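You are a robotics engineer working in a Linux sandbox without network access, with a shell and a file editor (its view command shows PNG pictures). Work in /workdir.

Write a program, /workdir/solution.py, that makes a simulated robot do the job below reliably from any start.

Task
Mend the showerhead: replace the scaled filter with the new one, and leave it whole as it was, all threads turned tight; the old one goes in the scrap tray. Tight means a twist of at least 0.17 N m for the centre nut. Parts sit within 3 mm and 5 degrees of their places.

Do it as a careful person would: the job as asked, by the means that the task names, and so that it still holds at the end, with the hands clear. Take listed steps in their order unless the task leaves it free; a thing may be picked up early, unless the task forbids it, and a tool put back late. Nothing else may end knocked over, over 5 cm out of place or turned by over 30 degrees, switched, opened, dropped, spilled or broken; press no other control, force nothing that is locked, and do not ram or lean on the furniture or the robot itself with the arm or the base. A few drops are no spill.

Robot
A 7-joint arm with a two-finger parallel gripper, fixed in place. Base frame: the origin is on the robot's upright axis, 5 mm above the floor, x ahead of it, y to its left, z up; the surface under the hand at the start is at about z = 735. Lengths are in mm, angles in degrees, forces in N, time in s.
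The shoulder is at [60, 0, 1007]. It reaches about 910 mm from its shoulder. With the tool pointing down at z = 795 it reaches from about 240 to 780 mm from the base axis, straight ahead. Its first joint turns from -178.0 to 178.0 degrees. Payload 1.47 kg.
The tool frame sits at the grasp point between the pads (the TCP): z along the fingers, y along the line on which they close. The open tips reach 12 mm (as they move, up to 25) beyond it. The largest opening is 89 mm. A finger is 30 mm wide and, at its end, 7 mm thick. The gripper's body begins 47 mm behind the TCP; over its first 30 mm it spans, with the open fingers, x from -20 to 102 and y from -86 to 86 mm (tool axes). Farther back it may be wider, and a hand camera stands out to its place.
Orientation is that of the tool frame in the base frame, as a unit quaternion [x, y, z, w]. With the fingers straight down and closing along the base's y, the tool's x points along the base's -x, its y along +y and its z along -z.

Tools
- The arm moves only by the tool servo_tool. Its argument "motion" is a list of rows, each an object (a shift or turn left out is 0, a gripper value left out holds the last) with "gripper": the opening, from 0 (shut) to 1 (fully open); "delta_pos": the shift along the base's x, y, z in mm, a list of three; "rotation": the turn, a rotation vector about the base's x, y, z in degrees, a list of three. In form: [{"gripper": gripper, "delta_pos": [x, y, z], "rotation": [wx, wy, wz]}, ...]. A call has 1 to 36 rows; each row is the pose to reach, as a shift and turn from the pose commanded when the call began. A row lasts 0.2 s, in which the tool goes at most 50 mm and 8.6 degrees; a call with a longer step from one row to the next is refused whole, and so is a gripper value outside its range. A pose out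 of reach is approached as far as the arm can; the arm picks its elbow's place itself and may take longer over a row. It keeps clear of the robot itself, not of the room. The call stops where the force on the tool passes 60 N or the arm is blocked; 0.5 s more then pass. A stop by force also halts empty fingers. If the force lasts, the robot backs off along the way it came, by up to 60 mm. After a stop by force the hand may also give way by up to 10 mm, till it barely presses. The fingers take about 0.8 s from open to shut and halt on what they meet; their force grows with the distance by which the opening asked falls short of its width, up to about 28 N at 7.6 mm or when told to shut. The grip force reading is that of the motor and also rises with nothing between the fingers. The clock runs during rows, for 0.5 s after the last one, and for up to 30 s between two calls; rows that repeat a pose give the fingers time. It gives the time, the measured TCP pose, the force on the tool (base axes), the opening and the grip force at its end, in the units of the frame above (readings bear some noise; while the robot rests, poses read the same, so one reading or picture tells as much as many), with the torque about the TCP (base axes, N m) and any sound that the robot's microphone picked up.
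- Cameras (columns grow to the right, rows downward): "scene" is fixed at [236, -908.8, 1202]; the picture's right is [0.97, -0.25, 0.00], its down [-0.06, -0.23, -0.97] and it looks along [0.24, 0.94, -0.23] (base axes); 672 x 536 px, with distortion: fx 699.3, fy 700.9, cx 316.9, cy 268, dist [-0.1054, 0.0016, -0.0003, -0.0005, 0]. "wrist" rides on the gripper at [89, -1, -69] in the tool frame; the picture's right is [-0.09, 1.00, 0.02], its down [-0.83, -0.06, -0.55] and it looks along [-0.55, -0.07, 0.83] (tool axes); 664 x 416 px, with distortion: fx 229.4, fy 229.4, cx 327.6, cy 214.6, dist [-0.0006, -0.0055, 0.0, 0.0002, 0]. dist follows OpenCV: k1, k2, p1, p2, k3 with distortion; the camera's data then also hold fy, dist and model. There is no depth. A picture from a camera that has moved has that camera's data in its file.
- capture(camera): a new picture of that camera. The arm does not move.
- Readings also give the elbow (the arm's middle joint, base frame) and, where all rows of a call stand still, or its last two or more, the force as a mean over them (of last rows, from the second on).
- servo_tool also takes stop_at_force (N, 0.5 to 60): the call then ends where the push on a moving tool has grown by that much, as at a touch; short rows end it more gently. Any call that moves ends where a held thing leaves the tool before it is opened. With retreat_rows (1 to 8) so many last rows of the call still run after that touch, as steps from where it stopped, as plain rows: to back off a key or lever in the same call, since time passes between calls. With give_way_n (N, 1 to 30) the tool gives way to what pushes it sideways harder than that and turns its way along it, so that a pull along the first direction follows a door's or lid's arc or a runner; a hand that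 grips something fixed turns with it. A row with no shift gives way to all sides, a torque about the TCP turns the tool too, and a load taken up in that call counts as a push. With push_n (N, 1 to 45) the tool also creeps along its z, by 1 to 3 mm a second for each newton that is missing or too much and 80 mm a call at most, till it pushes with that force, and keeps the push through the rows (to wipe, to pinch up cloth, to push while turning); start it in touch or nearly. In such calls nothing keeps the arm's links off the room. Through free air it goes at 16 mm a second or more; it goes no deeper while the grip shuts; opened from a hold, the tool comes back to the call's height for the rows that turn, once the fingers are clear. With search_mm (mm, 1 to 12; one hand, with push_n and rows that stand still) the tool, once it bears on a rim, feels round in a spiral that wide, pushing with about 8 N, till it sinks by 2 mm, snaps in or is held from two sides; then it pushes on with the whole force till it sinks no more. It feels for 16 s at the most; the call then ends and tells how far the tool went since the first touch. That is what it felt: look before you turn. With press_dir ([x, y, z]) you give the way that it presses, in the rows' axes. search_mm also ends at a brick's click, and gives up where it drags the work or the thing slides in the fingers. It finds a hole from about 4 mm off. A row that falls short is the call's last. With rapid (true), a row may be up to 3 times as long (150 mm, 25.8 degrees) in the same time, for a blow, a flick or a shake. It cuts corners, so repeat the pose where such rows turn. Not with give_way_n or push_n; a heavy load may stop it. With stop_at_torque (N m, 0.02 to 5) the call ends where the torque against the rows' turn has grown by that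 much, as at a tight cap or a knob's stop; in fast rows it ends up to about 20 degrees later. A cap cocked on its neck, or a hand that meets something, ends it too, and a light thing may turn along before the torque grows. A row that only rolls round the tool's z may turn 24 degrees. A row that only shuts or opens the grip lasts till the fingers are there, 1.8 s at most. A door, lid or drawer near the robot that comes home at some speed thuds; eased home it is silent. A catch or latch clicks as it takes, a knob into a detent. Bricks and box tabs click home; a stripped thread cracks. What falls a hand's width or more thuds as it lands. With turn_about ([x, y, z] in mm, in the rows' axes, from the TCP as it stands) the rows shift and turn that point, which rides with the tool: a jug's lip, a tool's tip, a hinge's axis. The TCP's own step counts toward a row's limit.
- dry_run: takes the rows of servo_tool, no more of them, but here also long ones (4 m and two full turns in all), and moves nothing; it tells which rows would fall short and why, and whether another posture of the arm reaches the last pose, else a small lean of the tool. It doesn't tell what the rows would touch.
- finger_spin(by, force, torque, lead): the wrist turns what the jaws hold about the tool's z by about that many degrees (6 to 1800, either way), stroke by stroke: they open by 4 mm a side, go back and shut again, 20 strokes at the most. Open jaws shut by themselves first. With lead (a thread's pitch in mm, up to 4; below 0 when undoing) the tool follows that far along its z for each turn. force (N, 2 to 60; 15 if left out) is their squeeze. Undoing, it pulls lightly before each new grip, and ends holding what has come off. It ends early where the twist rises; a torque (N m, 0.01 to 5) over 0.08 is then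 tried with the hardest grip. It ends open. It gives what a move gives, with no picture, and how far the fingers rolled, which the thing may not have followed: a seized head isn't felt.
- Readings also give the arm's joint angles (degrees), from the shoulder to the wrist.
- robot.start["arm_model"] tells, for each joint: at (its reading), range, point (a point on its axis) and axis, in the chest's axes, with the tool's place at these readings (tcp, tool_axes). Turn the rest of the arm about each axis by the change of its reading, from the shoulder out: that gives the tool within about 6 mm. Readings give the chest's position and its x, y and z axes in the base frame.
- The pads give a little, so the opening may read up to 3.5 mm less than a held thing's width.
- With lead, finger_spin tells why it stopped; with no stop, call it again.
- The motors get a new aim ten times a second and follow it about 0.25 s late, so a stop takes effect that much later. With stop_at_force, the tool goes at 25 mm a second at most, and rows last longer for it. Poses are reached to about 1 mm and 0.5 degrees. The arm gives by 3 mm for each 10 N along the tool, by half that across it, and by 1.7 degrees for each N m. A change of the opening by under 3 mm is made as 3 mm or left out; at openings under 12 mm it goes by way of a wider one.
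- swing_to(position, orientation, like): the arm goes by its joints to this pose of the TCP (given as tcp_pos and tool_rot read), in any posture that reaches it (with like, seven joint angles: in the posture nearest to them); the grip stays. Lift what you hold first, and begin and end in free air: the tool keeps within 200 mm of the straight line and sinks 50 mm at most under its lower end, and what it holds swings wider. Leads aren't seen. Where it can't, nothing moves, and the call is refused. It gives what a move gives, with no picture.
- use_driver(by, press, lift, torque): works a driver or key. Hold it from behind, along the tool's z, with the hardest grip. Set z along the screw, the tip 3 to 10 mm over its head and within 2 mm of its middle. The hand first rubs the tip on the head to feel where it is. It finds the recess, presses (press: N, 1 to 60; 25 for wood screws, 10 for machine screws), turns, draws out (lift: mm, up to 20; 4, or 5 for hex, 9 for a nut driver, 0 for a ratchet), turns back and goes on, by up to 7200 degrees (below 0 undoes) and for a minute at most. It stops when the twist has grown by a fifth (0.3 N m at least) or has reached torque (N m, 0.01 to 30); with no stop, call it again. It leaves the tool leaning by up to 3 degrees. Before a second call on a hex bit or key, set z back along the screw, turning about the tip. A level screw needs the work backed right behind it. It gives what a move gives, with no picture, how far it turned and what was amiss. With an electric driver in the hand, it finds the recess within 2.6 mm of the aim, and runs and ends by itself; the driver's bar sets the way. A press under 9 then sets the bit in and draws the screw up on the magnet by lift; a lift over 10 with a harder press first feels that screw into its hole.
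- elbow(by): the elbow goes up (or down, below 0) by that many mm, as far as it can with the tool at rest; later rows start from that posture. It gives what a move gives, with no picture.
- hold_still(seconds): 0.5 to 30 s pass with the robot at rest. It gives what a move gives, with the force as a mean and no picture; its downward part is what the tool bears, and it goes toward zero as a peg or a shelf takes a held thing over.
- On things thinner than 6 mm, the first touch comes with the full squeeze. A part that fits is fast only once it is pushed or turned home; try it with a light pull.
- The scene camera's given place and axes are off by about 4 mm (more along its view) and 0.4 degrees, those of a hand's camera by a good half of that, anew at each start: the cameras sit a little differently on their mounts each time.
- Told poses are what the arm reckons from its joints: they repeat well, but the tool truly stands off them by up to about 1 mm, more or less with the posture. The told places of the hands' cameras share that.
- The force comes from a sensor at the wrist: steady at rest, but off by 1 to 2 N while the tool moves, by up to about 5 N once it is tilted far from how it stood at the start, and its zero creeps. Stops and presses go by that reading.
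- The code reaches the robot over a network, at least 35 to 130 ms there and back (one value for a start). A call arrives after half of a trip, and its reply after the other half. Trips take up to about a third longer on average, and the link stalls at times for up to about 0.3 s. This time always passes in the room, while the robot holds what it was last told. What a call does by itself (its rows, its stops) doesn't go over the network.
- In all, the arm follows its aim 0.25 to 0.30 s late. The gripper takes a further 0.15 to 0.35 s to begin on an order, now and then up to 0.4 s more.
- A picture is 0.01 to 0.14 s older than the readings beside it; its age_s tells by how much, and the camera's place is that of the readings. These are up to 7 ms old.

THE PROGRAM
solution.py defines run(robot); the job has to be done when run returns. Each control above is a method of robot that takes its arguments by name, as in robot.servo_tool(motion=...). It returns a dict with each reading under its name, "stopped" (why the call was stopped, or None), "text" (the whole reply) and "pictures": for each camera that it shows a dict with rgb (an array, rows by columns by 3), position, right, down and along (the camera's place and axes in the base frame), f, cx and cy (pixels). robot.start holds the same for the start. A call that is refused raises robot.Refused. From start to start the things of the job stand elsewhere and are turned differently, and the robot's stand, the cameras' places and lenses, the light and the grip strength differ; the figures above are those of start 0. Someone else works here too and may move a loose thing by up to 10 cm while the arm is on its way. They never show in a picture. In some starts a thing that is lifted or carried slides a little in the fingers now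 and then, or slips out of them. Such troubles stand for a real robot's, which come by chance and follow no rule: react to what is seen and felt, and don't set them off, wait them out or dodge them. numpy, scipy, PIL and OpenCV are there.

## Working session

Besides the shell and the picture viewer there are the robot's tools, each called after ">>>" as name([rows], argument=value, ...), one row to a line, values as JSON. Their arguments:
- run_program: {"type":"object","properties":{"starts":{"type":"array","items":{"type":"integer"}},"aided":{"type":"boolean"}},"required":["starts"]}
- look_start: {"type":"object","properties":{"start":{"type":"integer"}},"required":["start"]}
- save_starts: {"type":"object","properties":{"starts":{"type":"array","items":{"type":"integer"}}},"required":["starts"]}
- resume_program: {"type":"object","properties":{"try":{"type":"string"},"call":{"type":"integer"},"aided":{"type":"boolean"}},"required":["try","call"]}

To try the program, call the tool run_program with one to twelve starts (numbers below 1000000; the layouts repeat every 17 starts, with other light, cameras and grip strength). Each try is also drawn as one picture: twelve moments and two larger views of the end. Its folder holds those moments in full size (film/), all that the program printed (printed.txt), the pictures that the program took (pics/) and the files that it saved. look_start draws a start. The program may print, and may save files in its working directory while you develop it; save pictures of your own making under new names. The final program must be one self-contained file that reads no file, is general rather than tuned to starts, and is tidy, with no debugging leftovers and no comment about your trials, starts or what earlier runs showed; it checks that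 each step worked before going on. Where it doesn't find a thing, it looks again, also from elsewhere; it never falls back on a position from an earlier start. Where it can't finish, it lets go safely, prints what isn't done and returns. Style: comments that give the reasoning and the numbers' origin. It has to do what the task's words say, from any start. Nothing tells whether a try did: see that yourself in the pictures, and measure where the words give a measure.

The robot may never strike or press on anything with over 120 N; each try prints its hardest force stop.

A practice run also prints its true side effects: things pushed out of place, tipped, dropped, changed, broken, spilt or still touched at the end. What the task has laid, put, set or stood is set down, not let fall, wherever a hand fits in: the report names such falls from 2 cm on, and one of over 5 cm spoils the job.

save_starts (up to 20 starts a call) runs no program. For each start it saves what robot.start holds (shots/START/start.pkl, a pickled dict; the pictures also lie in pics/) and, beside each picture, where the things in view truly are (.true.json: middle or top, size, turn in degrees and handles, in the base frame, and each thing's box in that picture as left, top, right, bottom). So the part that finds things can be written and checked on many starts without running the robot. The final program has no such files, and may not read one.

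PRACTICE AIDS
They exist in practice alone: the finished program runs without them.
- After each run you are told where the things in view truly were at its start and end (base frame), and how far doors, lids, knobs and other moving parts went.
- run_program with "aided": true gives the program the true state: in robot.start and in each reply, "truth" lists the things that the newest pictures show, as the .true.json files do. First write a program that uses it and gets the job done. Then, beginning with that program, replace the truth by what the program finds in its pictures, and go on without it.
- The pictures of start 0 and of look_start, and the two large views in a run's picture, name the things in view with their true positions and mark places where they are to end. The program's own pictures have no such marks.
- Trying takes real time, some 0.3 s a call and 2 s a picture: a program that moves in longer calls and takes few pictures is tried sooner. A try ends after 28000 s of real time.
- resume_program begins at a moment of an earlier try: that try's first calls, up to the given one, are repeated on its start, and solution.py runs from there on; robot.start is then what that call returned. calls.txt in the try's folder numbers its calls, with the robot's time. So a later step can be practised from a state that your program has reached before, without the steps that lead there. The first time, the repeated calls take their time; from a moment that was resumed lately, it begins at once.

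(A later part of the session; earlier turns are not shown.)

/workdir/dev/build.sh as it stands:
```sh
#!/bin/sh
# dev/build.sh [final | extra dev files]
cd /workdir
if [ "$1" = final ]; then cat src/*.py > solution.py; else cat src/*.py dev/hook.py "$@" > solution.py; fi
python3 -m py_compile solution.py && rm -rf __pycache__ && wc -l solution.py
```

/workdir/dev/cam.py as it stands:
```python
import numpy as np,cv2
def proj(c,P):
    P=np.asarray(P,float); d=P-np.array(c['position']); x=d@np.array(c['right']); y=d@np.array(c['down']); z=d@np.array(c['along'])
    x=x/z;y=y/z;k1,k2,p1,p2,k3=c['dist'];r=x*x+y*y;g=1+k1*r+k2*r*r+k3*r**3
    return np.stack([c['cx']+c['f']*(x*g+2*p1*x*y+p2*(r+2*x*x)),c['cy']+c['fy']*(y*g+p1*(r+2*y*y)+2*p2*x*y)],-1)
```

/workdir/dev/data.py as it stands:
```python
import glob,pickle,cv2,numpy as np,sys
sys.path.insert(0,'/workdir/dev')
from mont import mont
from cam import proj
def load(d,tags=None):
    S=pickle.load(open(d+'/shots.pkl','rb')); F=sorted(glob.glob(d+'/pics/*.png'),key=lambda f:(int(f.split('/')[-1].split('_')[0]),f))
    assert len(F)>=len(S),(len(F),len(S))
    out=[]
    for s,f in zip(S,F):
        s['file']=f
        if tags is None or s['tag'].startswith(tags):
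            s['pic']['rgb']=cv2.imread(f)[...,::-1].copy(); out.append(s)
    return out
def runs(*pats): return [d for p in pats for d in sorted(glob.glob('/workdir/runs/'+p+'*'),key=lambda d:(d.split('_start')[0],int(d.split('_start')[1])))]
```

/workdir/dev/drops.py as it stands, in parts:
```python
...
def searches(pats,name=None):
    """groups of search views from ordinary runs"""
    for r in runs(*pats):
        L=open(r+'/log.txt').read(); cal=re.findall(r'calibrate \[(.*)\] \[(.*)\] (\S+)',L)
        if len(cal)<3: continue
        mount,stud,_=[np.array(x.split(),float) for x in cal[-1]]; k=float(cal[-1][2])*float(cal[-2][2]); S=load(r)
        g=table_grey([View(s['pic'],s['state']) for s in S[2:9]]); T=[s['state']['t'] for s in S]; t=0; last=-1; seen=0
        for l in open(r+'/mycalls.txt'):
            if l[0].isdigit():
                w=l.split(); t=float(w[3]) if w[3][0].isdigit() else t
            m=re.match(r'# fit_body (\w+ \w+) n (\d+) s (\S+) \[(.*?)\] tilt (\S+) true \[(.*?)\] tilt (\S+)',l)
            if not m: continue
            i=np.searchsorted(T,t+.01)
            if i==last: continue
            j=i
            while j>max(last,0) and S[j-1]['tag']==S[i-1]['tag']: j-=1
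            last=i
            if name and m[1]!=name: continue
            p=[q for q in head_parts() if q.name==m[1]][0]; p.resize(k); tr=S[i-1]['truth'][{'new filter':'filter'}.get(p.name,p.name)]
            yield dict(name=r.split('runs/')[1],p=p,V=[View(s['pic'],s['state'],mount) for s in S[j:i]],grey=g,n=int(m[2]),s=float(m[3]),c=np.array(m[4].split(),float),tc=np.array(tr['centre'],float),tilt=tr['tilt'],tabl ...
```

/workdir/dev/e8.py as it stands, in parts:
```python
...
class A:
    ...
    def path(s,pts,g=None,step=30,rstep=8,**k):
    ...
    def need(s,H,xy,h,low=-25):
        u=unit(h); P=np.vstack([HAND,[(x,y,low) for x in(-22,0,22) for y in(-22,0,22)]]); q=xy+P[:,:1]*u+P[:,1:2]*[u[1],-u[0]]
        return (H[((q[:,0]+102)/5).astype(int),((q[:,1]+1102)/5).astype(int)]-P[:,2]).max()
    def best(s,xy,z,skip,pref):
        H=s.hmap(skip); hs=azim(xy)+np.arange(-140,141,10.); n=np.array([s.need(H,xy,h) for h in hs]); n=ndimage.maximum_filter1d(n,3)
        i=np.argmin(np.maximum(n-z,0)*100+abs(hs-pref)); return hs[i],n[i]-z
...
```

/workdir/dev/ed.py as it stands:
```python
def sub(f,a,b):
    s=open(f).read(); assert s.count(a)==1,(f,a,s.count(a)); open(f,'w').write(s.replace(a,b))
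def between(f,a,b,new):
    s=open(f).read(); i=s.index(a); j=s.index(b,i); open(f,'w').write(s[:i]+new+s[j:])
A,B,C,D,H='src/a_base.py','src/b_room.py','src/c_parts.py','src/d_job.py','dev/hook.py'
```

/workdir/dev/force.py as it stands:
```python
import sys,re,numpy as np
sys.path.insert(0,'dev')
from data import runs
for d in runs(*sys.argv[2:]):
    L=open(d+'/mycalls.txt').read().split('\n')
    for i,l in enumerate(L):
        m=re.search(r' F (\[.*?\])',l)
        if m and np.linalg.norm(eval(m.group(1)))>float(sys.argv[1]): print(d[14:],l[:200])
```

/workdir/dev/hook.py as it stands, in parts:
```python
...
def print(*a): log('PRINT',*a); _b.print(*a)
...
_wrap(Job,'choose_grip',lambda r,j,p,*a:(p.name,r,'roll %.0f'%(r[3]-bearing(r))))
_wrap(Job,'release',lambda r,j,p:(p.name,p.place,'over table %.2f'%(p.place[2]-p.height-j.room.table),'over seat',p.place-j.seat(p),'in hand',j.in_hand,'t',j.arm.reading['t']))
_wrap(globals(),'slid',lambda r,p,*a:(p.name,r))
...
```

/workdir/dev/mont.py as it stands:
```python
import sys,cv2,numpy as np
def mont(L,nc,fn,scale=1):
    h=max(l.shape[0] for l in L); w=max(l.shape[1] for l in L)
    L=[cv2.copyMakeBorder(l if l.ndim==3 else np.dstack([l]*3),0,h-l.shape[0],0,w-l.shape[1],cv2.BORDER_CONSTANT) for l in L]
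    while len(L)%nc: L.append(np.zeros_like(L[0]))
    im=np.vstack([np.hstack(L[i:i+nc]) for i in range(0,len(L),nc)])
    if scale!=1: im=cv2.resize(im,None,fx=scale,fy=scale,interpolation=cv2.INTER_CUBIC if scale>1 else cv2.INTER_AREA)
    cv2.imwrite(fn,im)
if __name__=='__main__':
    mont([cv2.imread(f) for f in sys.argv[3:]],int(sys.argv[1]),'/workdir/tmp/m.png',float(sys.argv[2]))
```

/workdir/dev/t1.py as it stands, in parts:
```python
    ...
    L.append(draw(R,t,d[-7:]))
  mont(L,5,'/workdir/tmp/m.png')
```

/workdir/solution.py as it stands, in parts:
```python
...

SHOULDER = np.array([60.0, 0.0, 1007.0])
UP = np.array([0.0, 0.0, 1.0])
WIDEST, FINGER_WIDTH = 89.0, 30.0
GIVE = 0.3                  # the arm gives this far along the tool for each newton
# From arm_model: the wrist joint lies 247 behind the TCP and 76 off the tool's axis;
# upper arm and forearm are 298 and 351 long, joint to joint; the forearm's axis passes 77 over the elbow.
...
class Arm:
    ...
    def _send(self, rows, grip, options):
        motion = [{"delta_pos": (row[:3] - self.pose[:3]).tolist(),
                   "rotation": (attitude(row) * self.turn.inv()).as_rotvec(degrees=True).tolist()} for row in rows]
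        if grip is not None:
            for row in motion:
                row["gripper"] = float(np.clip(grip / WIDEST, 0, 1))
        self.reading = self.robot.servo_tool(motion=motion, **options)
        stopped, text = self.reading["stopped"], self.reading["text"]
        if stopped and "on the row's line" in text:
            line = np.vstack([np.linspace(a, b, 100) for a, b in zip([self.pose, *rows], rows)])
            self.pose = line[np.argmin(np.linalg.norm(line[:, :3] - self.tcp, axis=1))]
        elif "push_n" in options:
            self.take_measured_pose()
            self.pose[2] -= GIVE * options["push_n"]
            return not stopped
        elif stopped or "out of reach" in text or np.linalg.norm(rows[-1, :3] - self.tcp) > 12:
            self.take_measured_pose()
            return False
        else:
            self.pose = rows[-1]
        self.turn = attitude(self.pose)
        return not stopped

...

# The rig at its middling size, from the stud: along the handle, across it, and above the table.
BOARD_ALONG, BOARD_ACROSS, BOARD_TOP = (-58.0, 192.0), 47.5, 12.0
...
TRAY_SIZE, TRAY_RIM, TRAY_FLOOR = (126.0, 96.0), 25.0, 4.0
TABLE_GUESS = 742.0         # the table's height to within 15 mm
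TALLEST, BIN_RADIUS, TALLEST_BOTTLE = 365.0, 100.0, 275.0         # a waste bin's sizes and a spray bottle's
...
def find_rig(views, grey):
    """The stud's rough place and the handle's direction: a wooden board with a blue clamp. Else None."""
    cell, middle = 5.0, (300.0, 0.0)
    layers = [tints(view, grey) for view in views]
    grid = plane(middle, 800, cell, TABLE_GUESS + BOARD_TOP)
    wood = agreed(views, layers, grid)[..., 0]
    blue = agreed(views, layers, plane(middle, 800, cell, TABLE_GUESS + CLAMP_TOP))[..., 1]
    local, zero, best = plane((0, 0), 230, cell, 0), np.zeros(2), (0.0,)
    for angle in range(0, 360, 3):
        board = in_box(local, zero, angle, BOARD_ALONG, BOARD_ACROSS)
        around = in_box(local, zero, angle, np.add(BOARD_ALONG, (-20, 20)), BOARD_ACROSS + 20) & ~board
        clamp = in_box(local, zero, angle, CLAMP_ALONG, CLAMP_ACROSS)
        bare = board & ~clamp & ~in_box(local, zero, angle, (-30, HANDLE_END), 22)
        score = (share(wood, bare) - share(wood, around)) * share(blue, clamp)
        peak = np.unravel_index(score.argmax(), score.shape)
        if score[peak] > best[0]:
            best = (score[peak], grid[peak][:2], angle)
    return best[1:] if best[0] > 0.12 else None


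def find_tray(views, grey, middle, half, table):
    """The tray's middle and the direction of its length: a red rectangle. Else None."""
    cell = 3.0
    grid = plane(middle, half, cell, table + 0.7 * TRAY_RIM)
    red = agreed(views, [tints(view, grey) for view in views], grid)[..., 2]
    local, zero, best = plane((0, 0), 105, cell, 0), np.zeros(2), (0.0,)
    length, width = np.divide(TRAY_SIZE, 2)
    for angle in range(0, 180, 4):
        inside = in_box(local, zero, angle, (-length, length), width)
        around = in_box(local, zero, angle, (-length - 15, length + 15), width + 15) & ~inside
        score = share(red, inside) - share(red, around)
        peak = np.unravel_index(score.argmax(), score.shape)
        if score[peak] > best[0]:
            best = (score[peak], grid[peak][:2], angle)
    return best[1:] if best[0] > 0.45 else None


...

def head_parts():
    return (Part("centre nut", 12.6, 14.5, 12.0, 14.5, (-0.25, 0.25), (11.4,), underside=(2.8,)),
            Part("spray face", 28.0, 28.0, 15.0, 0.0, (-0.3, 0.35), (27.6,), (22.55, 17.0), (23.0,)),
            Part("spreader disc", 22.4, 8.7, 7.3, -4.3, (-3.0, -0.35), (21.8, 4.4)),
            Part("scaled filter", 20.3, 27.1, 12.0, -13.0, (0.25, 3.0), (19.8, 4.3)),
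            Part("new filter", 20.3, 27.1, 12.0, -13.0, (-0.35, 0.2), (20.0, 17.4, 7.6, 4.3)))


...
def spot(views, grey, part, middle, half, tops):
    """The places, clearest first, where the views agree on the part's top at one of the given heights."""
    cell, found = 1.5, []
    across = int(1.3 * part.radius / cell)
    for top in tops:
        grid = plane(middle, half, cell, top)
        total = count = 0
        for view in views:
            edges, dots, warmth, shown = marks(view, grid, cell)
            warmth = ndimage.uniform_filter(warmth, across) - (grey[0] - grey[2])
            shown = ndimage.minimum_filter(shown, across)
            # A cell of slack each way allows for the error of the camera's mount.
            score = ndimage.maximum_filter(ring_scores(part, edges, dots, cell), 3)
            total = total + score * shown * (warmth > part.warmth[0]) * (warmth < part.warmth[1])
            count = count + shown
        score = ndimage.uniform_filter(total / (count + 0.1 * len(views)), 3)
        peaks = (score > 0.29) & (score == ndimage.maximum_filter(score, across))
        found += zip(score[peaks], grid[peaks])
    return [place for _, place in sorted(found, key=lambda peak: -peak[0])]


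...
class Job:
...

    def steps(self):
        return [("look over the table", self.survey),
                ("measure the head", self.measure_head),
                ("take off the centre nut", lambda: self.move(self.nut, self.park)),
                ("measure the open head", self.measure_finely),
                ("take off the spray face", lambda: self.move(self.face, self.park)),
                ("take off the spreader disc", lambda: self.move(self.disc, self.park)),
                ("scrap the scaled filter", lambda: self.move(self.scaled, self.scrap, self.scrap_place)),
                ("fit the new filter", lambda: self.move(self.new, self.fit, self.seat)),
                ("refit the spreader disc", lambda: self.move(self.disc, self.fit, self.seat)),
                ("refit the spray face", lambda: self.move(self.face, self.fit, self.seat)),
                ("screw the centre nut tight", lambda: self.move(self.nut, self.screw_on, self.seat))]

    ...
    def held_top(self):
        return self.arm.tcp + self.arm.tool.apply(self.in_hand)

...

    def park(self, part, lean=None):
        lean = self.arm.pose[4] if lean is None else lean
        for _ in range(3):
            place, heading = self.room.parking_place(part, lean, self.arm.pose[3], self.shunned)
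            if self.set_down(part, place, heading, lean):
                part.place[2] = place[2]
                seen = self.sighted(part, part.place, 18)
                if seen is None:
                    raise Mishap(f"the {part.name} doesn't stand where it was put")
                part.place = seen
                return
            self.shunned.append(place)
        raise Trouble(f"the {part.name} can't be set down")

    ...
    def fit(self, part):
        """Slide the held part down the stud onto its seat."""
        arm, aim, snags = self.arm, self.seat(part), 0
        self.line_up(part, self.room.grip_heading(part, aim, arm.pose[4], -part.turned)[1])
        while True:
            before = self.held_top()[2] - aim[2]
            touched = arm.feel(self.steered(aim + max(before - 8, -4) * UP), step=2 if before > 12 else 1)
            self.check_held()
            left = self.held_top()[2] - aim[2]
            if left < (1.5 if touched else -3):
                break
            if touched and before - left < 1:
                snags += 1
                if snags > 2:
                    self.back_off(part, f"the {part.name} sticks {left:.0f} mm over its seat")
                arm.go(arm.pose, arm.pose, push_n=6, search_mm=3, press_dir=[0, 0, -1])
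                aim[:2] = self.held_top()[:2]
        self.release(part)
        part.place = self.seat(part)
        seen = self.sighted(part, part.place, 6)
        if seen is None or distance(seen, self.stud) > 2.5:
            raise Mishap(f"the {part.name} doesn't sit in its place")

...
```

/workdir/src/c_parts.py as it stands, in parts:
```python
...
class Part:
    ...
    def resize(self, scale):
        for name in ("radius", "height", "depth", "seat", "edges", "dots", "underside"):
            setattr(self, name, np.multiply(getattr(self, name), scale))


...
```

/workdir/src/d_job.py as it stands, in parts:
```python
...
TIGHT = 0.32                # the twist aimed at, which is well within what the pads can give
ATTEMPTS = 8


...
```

>>> run_program(starts=[146,147,149,150,151,152,153,154,155,156,157,158])

```text
start 146: the program ran to its end; ended at 908 s after 567 calls; force stops 0; side effects: none; picture: runs/031_start146/film.png
truly, at the start (base frame, mm): filter middle [695.0, 262.0, 749.0], turned 77.0 degrees; spray face middle [579.0, 270.0, 799.0], turned -92.0 degrees; centre nut middle [579.0, 270.0, 820.0], turned -92.0 degrees; scrap top [683.0, 21.0, 739.0], turned -105.0 degrees; toilet roll middle [368.0, 173.0, 784.0], turned 86.0 degrees; scrap tray middle [683.0, 21.0, 747.0], turned -105.0 degrees
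truly, at the end (base frame, mm): spray face middle [580.0, 271.0, 799.0], turned -95.0 degrees; centre nut middle [579.0, 270.0, 820.0], turned 134.0 degrees; scaled filter middle [684.0, 26.0, 753.0], turned -94.0 degrees; scrap top [683.0, 21.0, 739.0], turned -105.0 degrees; toilet roll middle [368.0, 173.0, 784.0], turned 86.0 degrees; leaflet middle [908.0, 258.0, 868.0], turned -91.0 degrees; scrap tray middle [683.0, 21.0, 747.0], turned -105.0 degrees
The centre nut is down on the face and tight at 0.38 N m.
The showerhead is mended.

start 147: the program ran to its end; ended at 850 s after 521 calls; force stops 0; side effects: none; picture: runs/031_start147/film.png
truly, at the start (base frame, mm): filter middle [674.0, 330.0, 758.0], turned -172.0 degrees; spray face middle [632.0, 222.0, 807.0], turned -101.0 degrees; centre nut middle [632.0, 222.0, 829.0], turned 115.0 degrees; scrap top [709.0, -65.0, 749.0], turned -118.0 degrees; tumbler middle [480.0, 34.0, 791.0], turned -71.0 degrees
truly, at the end (base frame, mm): spray face middle [631.0, 222.0, 807.0], turned -102.0 degrees; centre nut middle [632.0, 222.0, 828.0], turned -80.0 degrees; scaled filter middle [712.0, -65.0, 762.0], turned -101.0 degrees; scrap top [709.0, -65.0, 749.0], turned -118.0 degrees; leaflet middle [908.0, 297.0, 879.0], turned -115.0 degrees; tumbler middle [480.0, 34.0, 791.0], turned -71.0 degrees; scrap tray middle [709.0, -65.0, 757.0], turned -118.0 degrees
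The centre nut is down on the face and tight at 0.39 N m.
The showerhead is mended.

start 149: the program ran to its end; ended at 833 s after 511 calls; force stops 0; side effects: none; picture: runs/031_start149/film.png
truly, at the start (base frame, mm): filter middle [587.0, 349.0, 750.0], turned -47.0 degrees; spray face middle [535.0, 221.0, 797.0], turned -75.0 degrees; centre nut middle [535.0, 221.0, 817.0], turned 32.0 degrees; scrap top [743.0, -14.0, 740.0], turned -76.0 degrees; toilet roll middle [473.0, -78.0, 786.0], turned 110.0 degrees
truly, at the end (base frame, mm): spray face middle [535.0, 221.0, 797.0], turned -76.0 degrees; centre nut middle [535.0, 221.0, 817.0], turned 158.0 degrees; scaled filter middle [742.0, -12.0, 753.0], turned -75.0 degrees; scrap top [743.0, -14.0, 740.0], turned -76.0 degrees; toilet roll middle [473.0, -78.0, 786.0], turned 110.0 degrees; scrap tray middle [743.0, -14.0, 748.0], turned -76.0 degrees; leaflet middle [920.0, 235.0, 871.0], turned -83.0 degrees
The centre nut is down on the face and tight at 0.49 N m.
The showerhead is mended.

start 150: the program ran to its end; ended at 853 s after 556 calls; force stops 0; side effects: none; picture: runs/031_start150/film.png
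truly, at the start (base frame, mm): filter middle [459.0, 130.0, 748.0], turned -126.0 degrees; spray face middle [607.0, 269.0, 798.0], turned -99.0 degrees; centre nut middle [607.0, 269.0, 820.0], turned 10.0 degrees; scrap top [745.0, 273.0, 738.0], turned 160.0 degrees; tumbler middle [419.0, 346.0, 780.0], turned 9.0 degrees
truly, at the end (base frame, mm): spray face middle [608.0, 270.0, 798.0], turned -99.0 degrees; centre nut middle [607.0, 269.0, 820.0], turned 99.0 degrees; scaled filter middle [741.0, 272.0, 752.0], turned -99.0 degrees; scrap top [745.0, 273.0, 738.0], turned 160.0 degrees; scrap tray middle [745.0, 273.0, 747.0], turned 160.0 degrees; tumbler middle [419.0, 346.0, 780.0], turned 9.0 degrees; tumbler middle [693.0, 55.0, 780.0], turned 146.0 degrees; leaflet middle [988.0, 202.0, 864.0], turned -94.0 degrees
The centre nut is down on the face and tight at 0.37 N m.
The showerhead is mended.

start 151: the program ran to its end; ended at 1038 s after 595 calls; force stops 0; side effects: none; picture: runs/031_start151/film.png
truly, at the start (base frame, mm): filter middle [558.0, 357.0, 754.0], turned 154.0 degrees; spray face middle [533.0, 244.0, 803.0], turned -91.0 degrees; centre nut middle [533.0, 244.0, 825.0], turned 120.0 degrees; scrap top [664.0, -25.0, 745.0], turned -87.0 degrees; junior shampoo bottle middle [387.0, 241.0, 843.0], turned 106.0 degrees; tumbler middle [437.0, 459.0, 787.0], turned -1.0 degrees
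truly, at the end (base frame, mm): spray face middle [534.0, 245.0, 803.0], turned -91.0 degrees; centre nut middle [533.0, 244.0, 824.0], turned 4.0 degrees; scaled filter middle [661.0, -24.0, 758.0], turned -88.0 degrees; scrap top [664.0, -25.0, 745.0], turned -87.0 degrees; junior shampoo bottle middle [387.0, 241.0, 843.0], turned 106.0 degrees; leaflet middle [774.0, 356.0, 884.0], turned -93.0 degrees; tumbler middle [437.0, 459.0, 787.0], turned -1.0 degrees; scrap tray middle [664.0, -25.0, 753.0], turned -87.0 degrees
Mishap: the centre nut didn't catch its thread.
The centre nut is down on the face and tight at 0.39 N m.
The showerhead is mended.

start 152: the program ran to its end; ended at 1536 s after 992 calls; force stops 0; side effects: none; picture: runs/031_start152/film.png
truly, at the start (base frame, mm): filter middle [596.0, 446.0, 758.0], turned 101.0 degrees; spray face middle [507.0, 442.0, 805.0], turned -79.0 degrees; centre nut middle [507.0, 442.0, 825.0], turned -79.0 degrees; scrap top [667.0, 220.0, 749.0], turned -88.0 degrees; toilet roll middle [487.0, 143.0, 794.0], turned 0.0 degrees; scrap tray middle [667.0, 220.0, 757.0], turned -88.0 degrees
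truly, at the end (base frame, mm): spray face middle [507.0, 441.0, 805.0], turned 61.0 degrees; centre nut middle [507.0, 442.0, 825.0], turned -14.0 degrees; scaled filter middle [669.0, 223.0, 762.0], turned -73.0 degrees; scrap top [667.0, 220.0, 749.0], turned -88.0 degrees; emptied perforated bin middle [323.0, 379.0, 925.0], turned 40.0 degrees; leaflet middle [754.0, 561.0, 886.0], turned -91.0 degrees; toilet roll middle [487.0, 143.0, 794.0], turned 0.0 degrees; scrap tray middle [667.0, 220.0, 757.0], turned -88.0 degrees
Mishap: the spray face has slid in the fingers.
Mishap: the spray face has slid in the fingers.
Mishap: the spray face has slid in the fingers.
The centre nut is down on the face and tight at 0.41 N m.
The showerhead is mended.

start 153: the program ran to its end; ended at 877 s after 540 calls; force stops 0; side effects: none; picture: runs/031_start153/film.png
truly, at the start (base frame, mm): filter middle [464.0, 285.0, 749.0], turned -76.0 degrees; spray face middle [568.0, 317.0, 800.0], turned -80.0 degrees; centre nut middle [568.0, 317.0, 822.0], turned 40.0 degrees; scrap top [733.0, 103.0, 739.0], turned -93.0 degrees; tumbler middle [531.0, -9.0, 781.0], turned 117.0 degrees
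truly, at the end (base frame, mm): spray face middle [569.0, 317.0, 800.0], turned -80.0 degrees; centre nut middle [568.0, 317.0, 821.0], turned -4.0 degrees; scaled filter middle [733.0, 105.0, 753.0], turned -80.0 degrees; scrap top [733.0, 103.0, 739.0], turned -93.0 degrees; toilet roll middle [501.0, 501.0, 784.0], turned 78.0 degrees; leaflet middle [803.0, 439.0, 876.0], turned -83.0 degrees; scrap tray middle [733.0, 103.0, 747.0], turned -93.0 degrees; tumbler middle [531.0, -9.0, 781.0], turned 117.0 degrees
The centre nut is down on the face and tight at 0.35 N m.
The showerhead is mended.

start 154: the program ran to its end; ended at 989 s after 603 calls; force stops 0; side effects: none; picture: runs/031_start154/film.png
truly, at the start (base frame, mm): filter middle [507.0, 559.0, 764.0], turned 5.0 degrees; spray face middle [539.0, 399.0, 815.0], turned -89.0 degrees; centre nut middle [539.0, 399.0, 837.0], turned 92.0 degrees; scrap top [662.0, 137.0, 754.0], turned -78.0 degrees; toilet roll middle [400.0, 253.0, 799.0], turned 34.0 degrees; scrap tray middle [662.0, 137.0, 762.0], turned -78.0 degrees
truly, at the end (base frame, mm): spray face middle [539.0, 399.0, 815.0], turned -84.0 degrees; centre nut middle [539.0, 399.0, 837.0], turned 135.0 degrees; scaled filter middle [661.0, 137.0, 768.0], turned -91.0 degrees; scrap top [662.0, 137.0, 754.0], turned -78.0 degrees; toilet roll middle [400.0, 253.0, 799.0], turned 34.0 degrees; scrap tray middle [662.0, 137.0, 762.0], turned -78.0 degrees; leaflet middle [879.0, 314.0, 886.0], turned -81.0 degrees
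Mishap: the spray face has slid in the fingers.
Mishap: the spray face has slid in the fingers.
The centre nut is down on the face and tight at 0.40 N m.
The showerhead is mended.

start 155: the program ran to its end; ended at 775 s after 486 calls; force stops 0; side effects: none; picture: runs/031_start155/film.png
truly, at the start (base frame, mm): filter middle [478.0, 154.0, 759.0], turned 61.0 degrees; spray face middle [599.0, 147.0, 808.0], turned -98.0 degrees; centre nut middle [599.0, 147.0, 829.0], turned -166.0 degrees; scrap top [711.0, -109.0, 749.0], turned -109.0 degrees; tumbler middle [495.0, -128.0, 791.0], turned 41.0 degrees
truly, at the end (base frame, mm): spray face middle [599.0, 147.0, 808.0], turned -100.0 degrees; centre nut middle [599.0, 147.0, 829.0], turned 108.0 degrees; scaled filter middle [711.0, -108.0, 763.0], turned -98.0 degrees; scrap top [711.0, -109.0, 749.0], turned -109.0 degrees; leaflet middle [930.0, 169.0, 887.0], turned -91.0 degrees; tumbler middle [495.0, -128.0, 791.0], turned 41.0 degrees; scrap tray middle [711.0, -109.0, 757.0], turned -109.0 degrees; toilet roll middle [646.0, 468.0, 794.0], turned 19.0 degrees
Mishap: the spreader disc has slid in the fingers.
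The centre nut is down on the face and tight at 0.35 N m.
The showerhead is mended.

start 156: the program ran to its end; ended at 890 s after 530 calls; force stops 0; side effects: none; picture: runs/031_start156/film.png
truly, at the start (base frame, mm): filter middle [489.0, 339.0, 750.0], turned -103.0 degrees; spray face middle [579.0, 278.0, 798.0], turned -97.0 degrees; centre nut middle [579.0, 278.0, 819.0], turned 171.0 degrees; scrap top [684.0, 15.0, 741.0], turned -102.0 degrees; shower gel bottle middle [444.0, 2.0, 830.0], turned 110.0 degrees; scrap tray middle [684.0, 15.0, 750.0], turned -102.0 degrees; brown bottle middle [358.0, 264.0, 798.0], turned 140.0 degrees; leaflet middle [863.0, 114.0, 863.0], turned -100.0 degrees
truly, at the end (base frame, mm): spray face middle [579.0, 278.0, 798.0], turned -97.0 degrees; centre nut middle [579.0, 278.0, 819.0], turned 60.0 degrees; scaled filter middle [686.0, 17.0, 754.0], turned -97.0 degrees; scrap top [684.0, 15.0, 741.0], turned -102.0 degrees; junior shampoo bottle middle [520.0, 461.0, 840.0], turned -88.0 degrees; brown bottle middle [358.0, 264.0, 798.0], turned 140.0 degrees; shower gel bottle middle [444.0, 2.0, 830.0], turned 110.0 degrees; leaflet middle [863.0, 114.0, 863.0], turned -100.0 degrees; scrap tray middle [684.0, 15.0, 750.0], turned -102.0 degrees
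Mishap: the centre nut slipped out of the fingers.
The centre nut is down on the face and tight at 0.40 N m.
The showerhead is mended.

start 157: the program ran to its end; ended at 735 s after 456 calls; force stops 0; side effects: none; picture: runs/031_start157/film.png
truly, at the start (base frame, mm): filter middle [631.0, 300.0, 755.0], turned 66.0 degrees; spray face middle [526.0, 32.0, 805.0], turned -90.0 degrees; centre nut middle [526.0, 32.0, 828.0], turned -45.0 degrees; scrap top [648.0, -238.0, 745.0], turned -80.0 degrees; shower gel bottle middle [416.0, 126.0, 833.0], turned -35.0 degrees; brown bottle middle [408.0, -259.0, 802.0], turned -179.0 degrees; leaflet middle [850.0, 34.0, 876.0], turned -91.0 degrees
truly, at the end (base frame, mm): spray face middle [527.0, 32.0, 805.0], turned -92.0 degrees; centre nut middle [526.0, 32.0, 827.0], turned 59.0 degrees; scaled filter middle [652.0, -237.0, 759.0], turned -90.0 degrees; scrap top [648.0, -238.0, 745.0], turned -80.0 degrees; shower gel bottle middle [416.0, 126.0, 833.0], turned -35.0 degrees; leaflet middle [850.0, 34.0, 876.0], turned -91.0 degrees; brown bottle middle [408.0, -259.0, 802.0], turned -179.0 degrees; scrap tray middle [648.0, -238.0, 753.0], turned -80.0 degrees
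The centre nut is down on the face and tight at 0.36 N m.
The showerhead is mended.

start 158: the program ran to its end; ended at 837 s after 527 calls; force stops 0; side effects: none; picture: runs/031_start158/film.png
truly, at the start (base frame, mm): filter middle [491.0, 596.0, 761.0], turned 42.0 degrees; spray face middle [541.0, 388.0, 812.0], turned -75.0 degrees; centre nut middle [541.0, 388.0, 836.0], turned -94.0 degrees; scrap top [746.0, 150.0, 751.0], turned -80.0 degrees; tumbler middle [460.0, 220.0, 793.0], turned 22.0 degrees; scrap tray middle [746.0, 150.0, 759.0], turned -80.0 degrees
truly, at the end (base frame, mm): spray face middle [542.0, 388.0, 812.0], turned -77.0 degrees; centre nut middle [541.0, 388.0, 834.0], turned 74.0 degrees; scaled filter middle [750.0, 155.0, 765.0], turned -75.0 degrees; scrap top [746.0, 150.0, 751.0], turned -80.0 degrees; tumbler middle [460.0, 220.0, 793.0], turned 22.0 degrees; leaflet middle [792.0, 566.0, 873.0], turned -72.0 degrees; scrap tray middle [746.0, 150.0, 759.0], turned -80.0 degrees
The centre nut is down on the face and tight at 0.40 N m.
The showerhead is mended.
```

```bash
cd /workdir; python3 dev/force.py 12 031 | head -5; cat > dev/t31.py <<'E'
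import sys; sys.path.insert(0,'dev')
from data import *
L=[]
for d in runs(*sys.argv[1:]):
    log=open(d+'/log.txt').read().split('\n'); sl=[(i,l) for i,l in enumerate(log) if l.startswith('slid')]
    if not any(float(l.split()[-1])>.5 for _,l in sl): continue
    S=load(d); I=[i for i,s in enumerate(S) if s['tag'].endswith('line_up')]
    for i,(k,l) in zip(I,sl):
        if float(l.split()[-1])>.5:
            j=max(j for j in range(i) if S[j]['tag'].endswith('take'))
            rel=next(x for x in log[k:] if x.startswith('release')); print(d[-3:],l[:24],rel[rel.index('over table'):][:17],S[j]['state']['opening'],S[i]['state']['opening'])
            a,b=[S[q]['pic']['rgb'][205:300,270:385] for q in (j,i)]
            n=lambda x:np.uint8(np.clip(128+2.5*(x.mean(2)-cv2.GaussianBlur(x.mean(2),(0,0),3)),0,255))
            im=cv2.resize(np.hstack([a[...,::-1],np.dstack([n(a),n(a),n(b)])]),None,fx=2.6,fy=2.6,interpolation=cv2.INTER_CUBIC); cv2.putText(im,d[-3:]+' '+l.split()[-1][:4],(2,14),0,.5,(0,255,255)); L.append(im)
mont(L,3,'tmp/m.png')
E
python3 dev/t31.py 029 030 031
```

```text
131 slid spray face 0.721110 over table -0.10  55.5 55.2
131 slid spray face 4.252058 over table 3.50 o 55.2 54.8
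141 slid spreader disc 2.561 over table 3.20 o 45.5 44.4
142 slid spray face 1.979898 over table 5.90 o 55.6 55.6
152 slid spray face 4.280186 over table 3.50 o 52.4 52.4
152 slid spray face 2.607680 over table 6.81 o 52.4 52.4
152 slid spray face 2.408318 over table 5.10 o 52.8 52.4
154 slid spray face 2.785677 over table 2.80 o 57.7 56.7
154 slid spray face 3.676955 over table 3.40 o 56.7 56.7
155 slid spreader disc 2.630 over table -0.70  43.7 42.5
```

View /workdir/tmp/m.png

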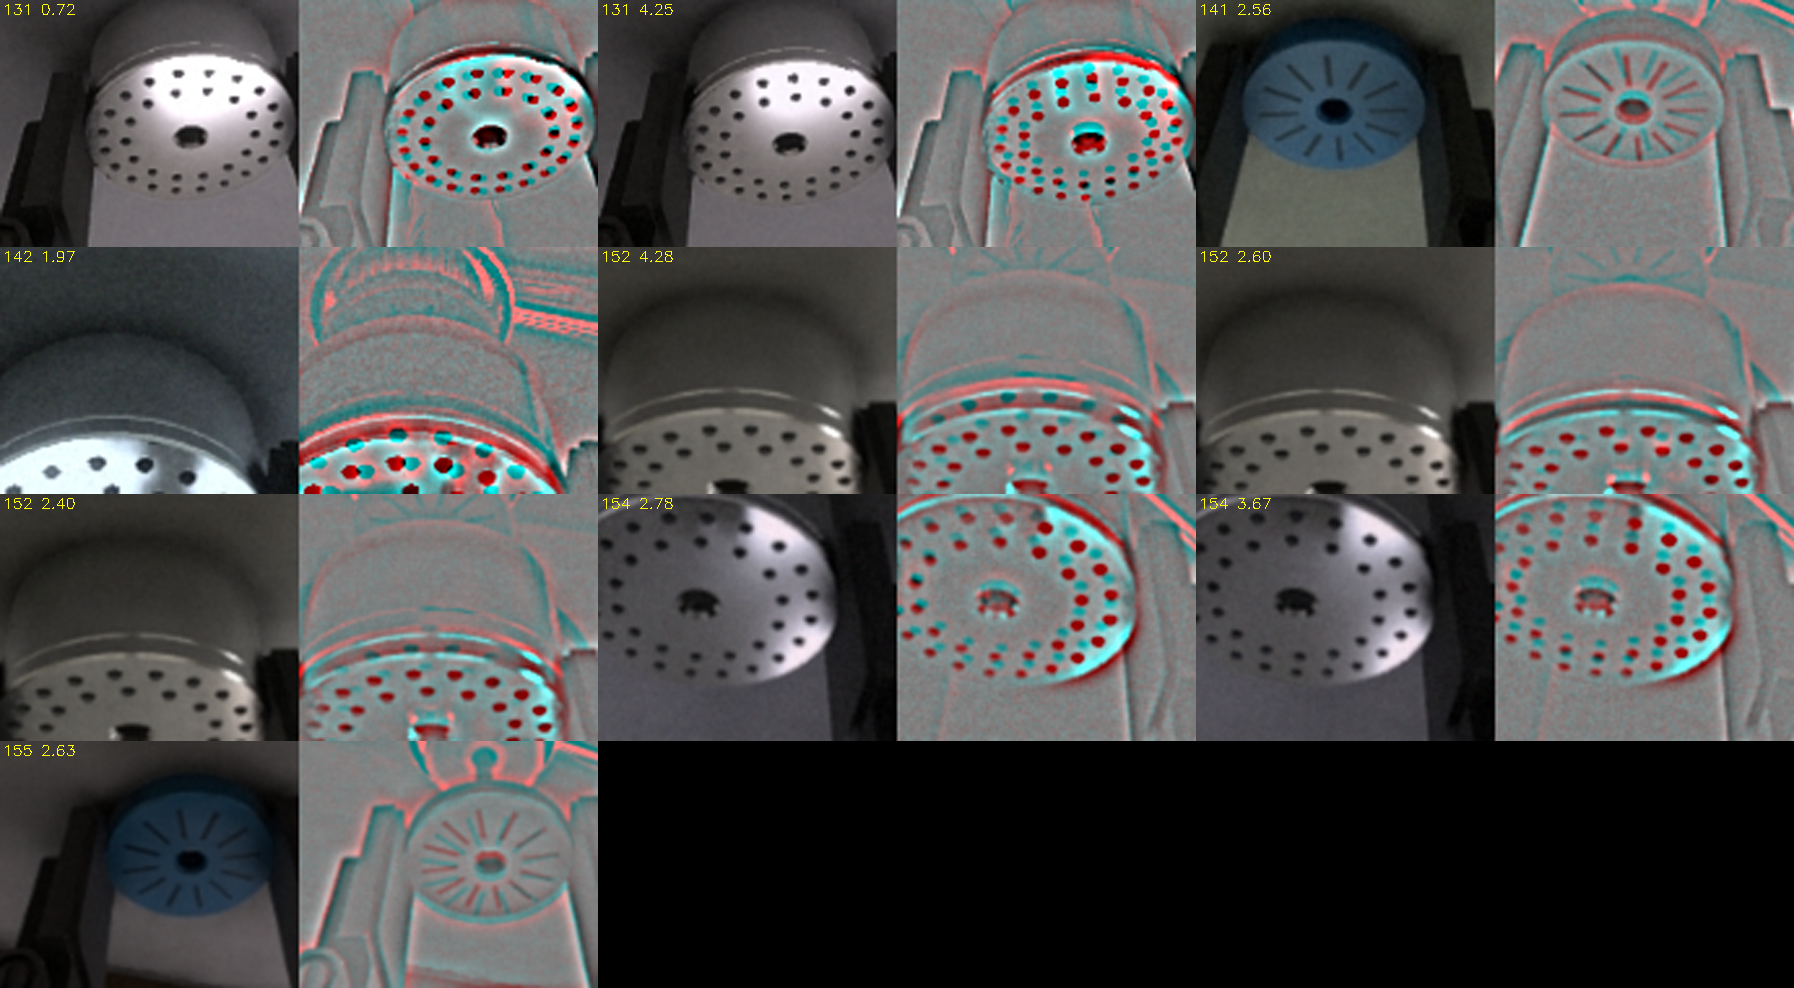

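```bash
cd /workdir; python3 - <<'E'
exec(open('dev/ed.py').read())
sub(D,"ATTEMPTS = 8\n","ATTEMPTS = 12               # for each step: a part may slide in the fingers any time that it is lifted\n")
E
grep -n "catch" -B10 -A3 runs/031_start151/mycalls.txt | cut -c1-230; grep -E "release centre nut|choose_grip centre" runs/031_start151/log.txt | cut -c1-170
```

```text
422-414 serv line_up/screw_on 700.7 (([534.2,244.2,861.6,107.3,0.]),([0.4,-0.2,1.4])) F [-0.1, 0.2, 0.6] Tz 0.0 o 24.0 j3 24.2
423-415 serv line_up/screw_on 701.5 (([533.6,244.6,857.1,107.3,0.]),([0.2,0.5,1.6])) F [-0.1, 0.3, 0.6] Tz 0.0 o 24.0 j3 24.1
424-416 hold upward_force/screw_on 702.7  F [0.0, 0.3, 0.5] Tz 0.0 o 24.0 j3 24.2 mean force: [-0.03, 0.24, 0.52]
425-417 serv feel/screw_on 705.1 (([533.5,244.2,843.,107.3,0.]),([-0.3,-0.4,9.5])) F [-0.2, -0.4, 0.8] Tz 0.0 o 24.4 j3 23.9
426-418 serv screw_on/move 712.8 (([533.1,244.,852.5,-62.7,0.]),([0.1,0.7,0.3])) F [-1.6, 1.9, 3.1] Tz 0.0 o 24.4 j3 -1.0
427-419 serv thread_holds/screw_on 713.8 (([533.2,244.7,855.8,-62.8,-0.2]),([-0.1,-0.5,0.])) F [-0.1, 0.3, 0.4] Tz 0.0 o 24.4 j3 -1.0
428-420 hold upward_force/thread_holds 714.9  F [-0.1, 0.3, 0.4] Tz 0.0 o 24.4 j3 -1.0 mean force: [-0.04, 0.28, 0.4]
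429-421 serv thread_holds/screw_on 715.7 (([533.2,244.7,859.8,-62.8,-0.2]),([0.,-0.6,0.1])) F [-0.1, 0.2, 0.3] Tz 0.0 o 24.4 j3 -1.0
430-422 hold upward_force/thread_holds 716.8  F [0.0, 0.1, 0.4] Tz -0.01 o 24.4 j3 -1.0 mean force: [-0.14, 0.08, 0.32]
431-423 serv back_off/screw_on 717.9 (([533.2,244.7,870.5,-62.8,-0.2]),([0.6,-0.4,0.8])) F [0.0, 0.2, 0.5] Tz 0.0 o 24.4 j3 -1.0
432:# PRINT Mishap: the centre nut didn't catch its thread.
433-424 serv travel/set_down 721.3 (([557.,358.5,803.9,-62.8,-0.2]),([-0.1,-0.5,-0.2])) F [-0.1, 0.2, 0.5] Tz 0.0 o 24.4 j3 0.8
434-425 serv feel/set_down 723.6 (([557.,358.5,774.9,-62.8,-0.2]),([0.3,-0.5,0.1])) F [0.0, 0.2, 0.6] Tz 0.0 o 24.4 j3 0.7
435-426 serv feel/set_down 725.6 (([557.,358.5,760.9,-62.8,-0.2]),([0.2,-0.7,9.1])) F [0.0, 0.1, 1.2] Tz 0.0 o 24.4 j3 0.7
release centre nut [323.19 377.5  755.95] over table 1.00 over seat [-209.89  133.13  -75.62] in hand [-1.56  0.   12.65] t 397.2
choose_grip centre nut [321.99 381.02 767.86 -12.69   0.  ] roll -68
release centre nut [557.26 357.66 756.02] over table 1.10 over seat [ 23.55 113.01 -75.56] in hand [ 0.17  0.   13.98] t 727.9
choose_grip centre nut [557.12 358.34 767.86 -32.77   0.  ] roll -69
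release centre nut [533.19 243.99 837.62] over table 82.70 over seat [-0.52 -0.66  6.05] in hand [ 0.02  0.   12.58] t 814.0
```

```bash
cd /workdir && python3 - <<'E'
exec(open('dev/ed.py').read())
sub(A,'''SHOULDER = np.array([60.0, 0.0, 1007.0])
UP = np.array([0.0, 0.0, 1.0])
''','''UP = np.array([0.0, 0.0, 1.0])
# From the robot's description.
SHOULDER = np.array([60.0, 0.0, 1007.0])
''')
sub(A,'''        stopped, text = self.reading["stopped"], self.reading["text"]
''','''        # Rows count from the commanded pose, so work out where a call that ended early has left that.
        stopped, text = self.reading["stopped"], self.reading["text"]
''')
sub(B,"# The rig at its middling size, from the stud:","# The rig's measures at its middling size, from the stud:")
sub(B,"TABLE_GUESS = 742.0         # the table's height to within 15 mm","TABLE_GUESS = 742.0         # the table's height to within 15, which serves until the head has been touched")
sub(B,"    return best[1:] if best[0] > 0.12 else None","    return best[1:] if best[0] > 0.12 else None         # over a third of the wood and of the clamp must show")
sub(B,"    return best[1:] if best[0] > 0.45 else None","    return best[1:] if best[0] > 0.45 else None         # the hand may hide half of it")
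sub(C,'''def head_parts():
''','''def head_parts():
    """The parts by their measures. The fingertips stop 1.4 or more over whatever a part stands on."""
''')
sub(C,'''        peaks = (score > 0.29) &''','''        # A whole top scores about a half, a chance arc half of that.
        peaks = (score > 0.29) &''')
sub(D,'''    def steps(self):
''','''    def steps(self):
        """The leaflet's steps in its order, with the measuring that they need."""
''')
sub(D,'''    def park(self, part, lean=None):
''','''    def park(self, part, lean=None):
        """Stand the held part on free table, and see that it stands there."""
''')
sub(D,'''        while True:
            before = self.held_top()[2] - aim[2]''','''        while True:         # in steps of 8, aiming anew each time; a touch without headway is a snag
            before = self.held_top()[2] - aim[2]''')
E
awk 'length>120{print FILENAME":"FNR": "length}' src/*.py; dev/build.sh final; grep -n -i -E "truth|open\(|pickle|savez|imwrite|trial|debug|\brun [0-9]|start [0-9]" solution.py; mkdir -p bak/032; cp src/*.py bak/032/; cp solution.py bak/032/solution_final.py
```

```text
1569 solution.py
```

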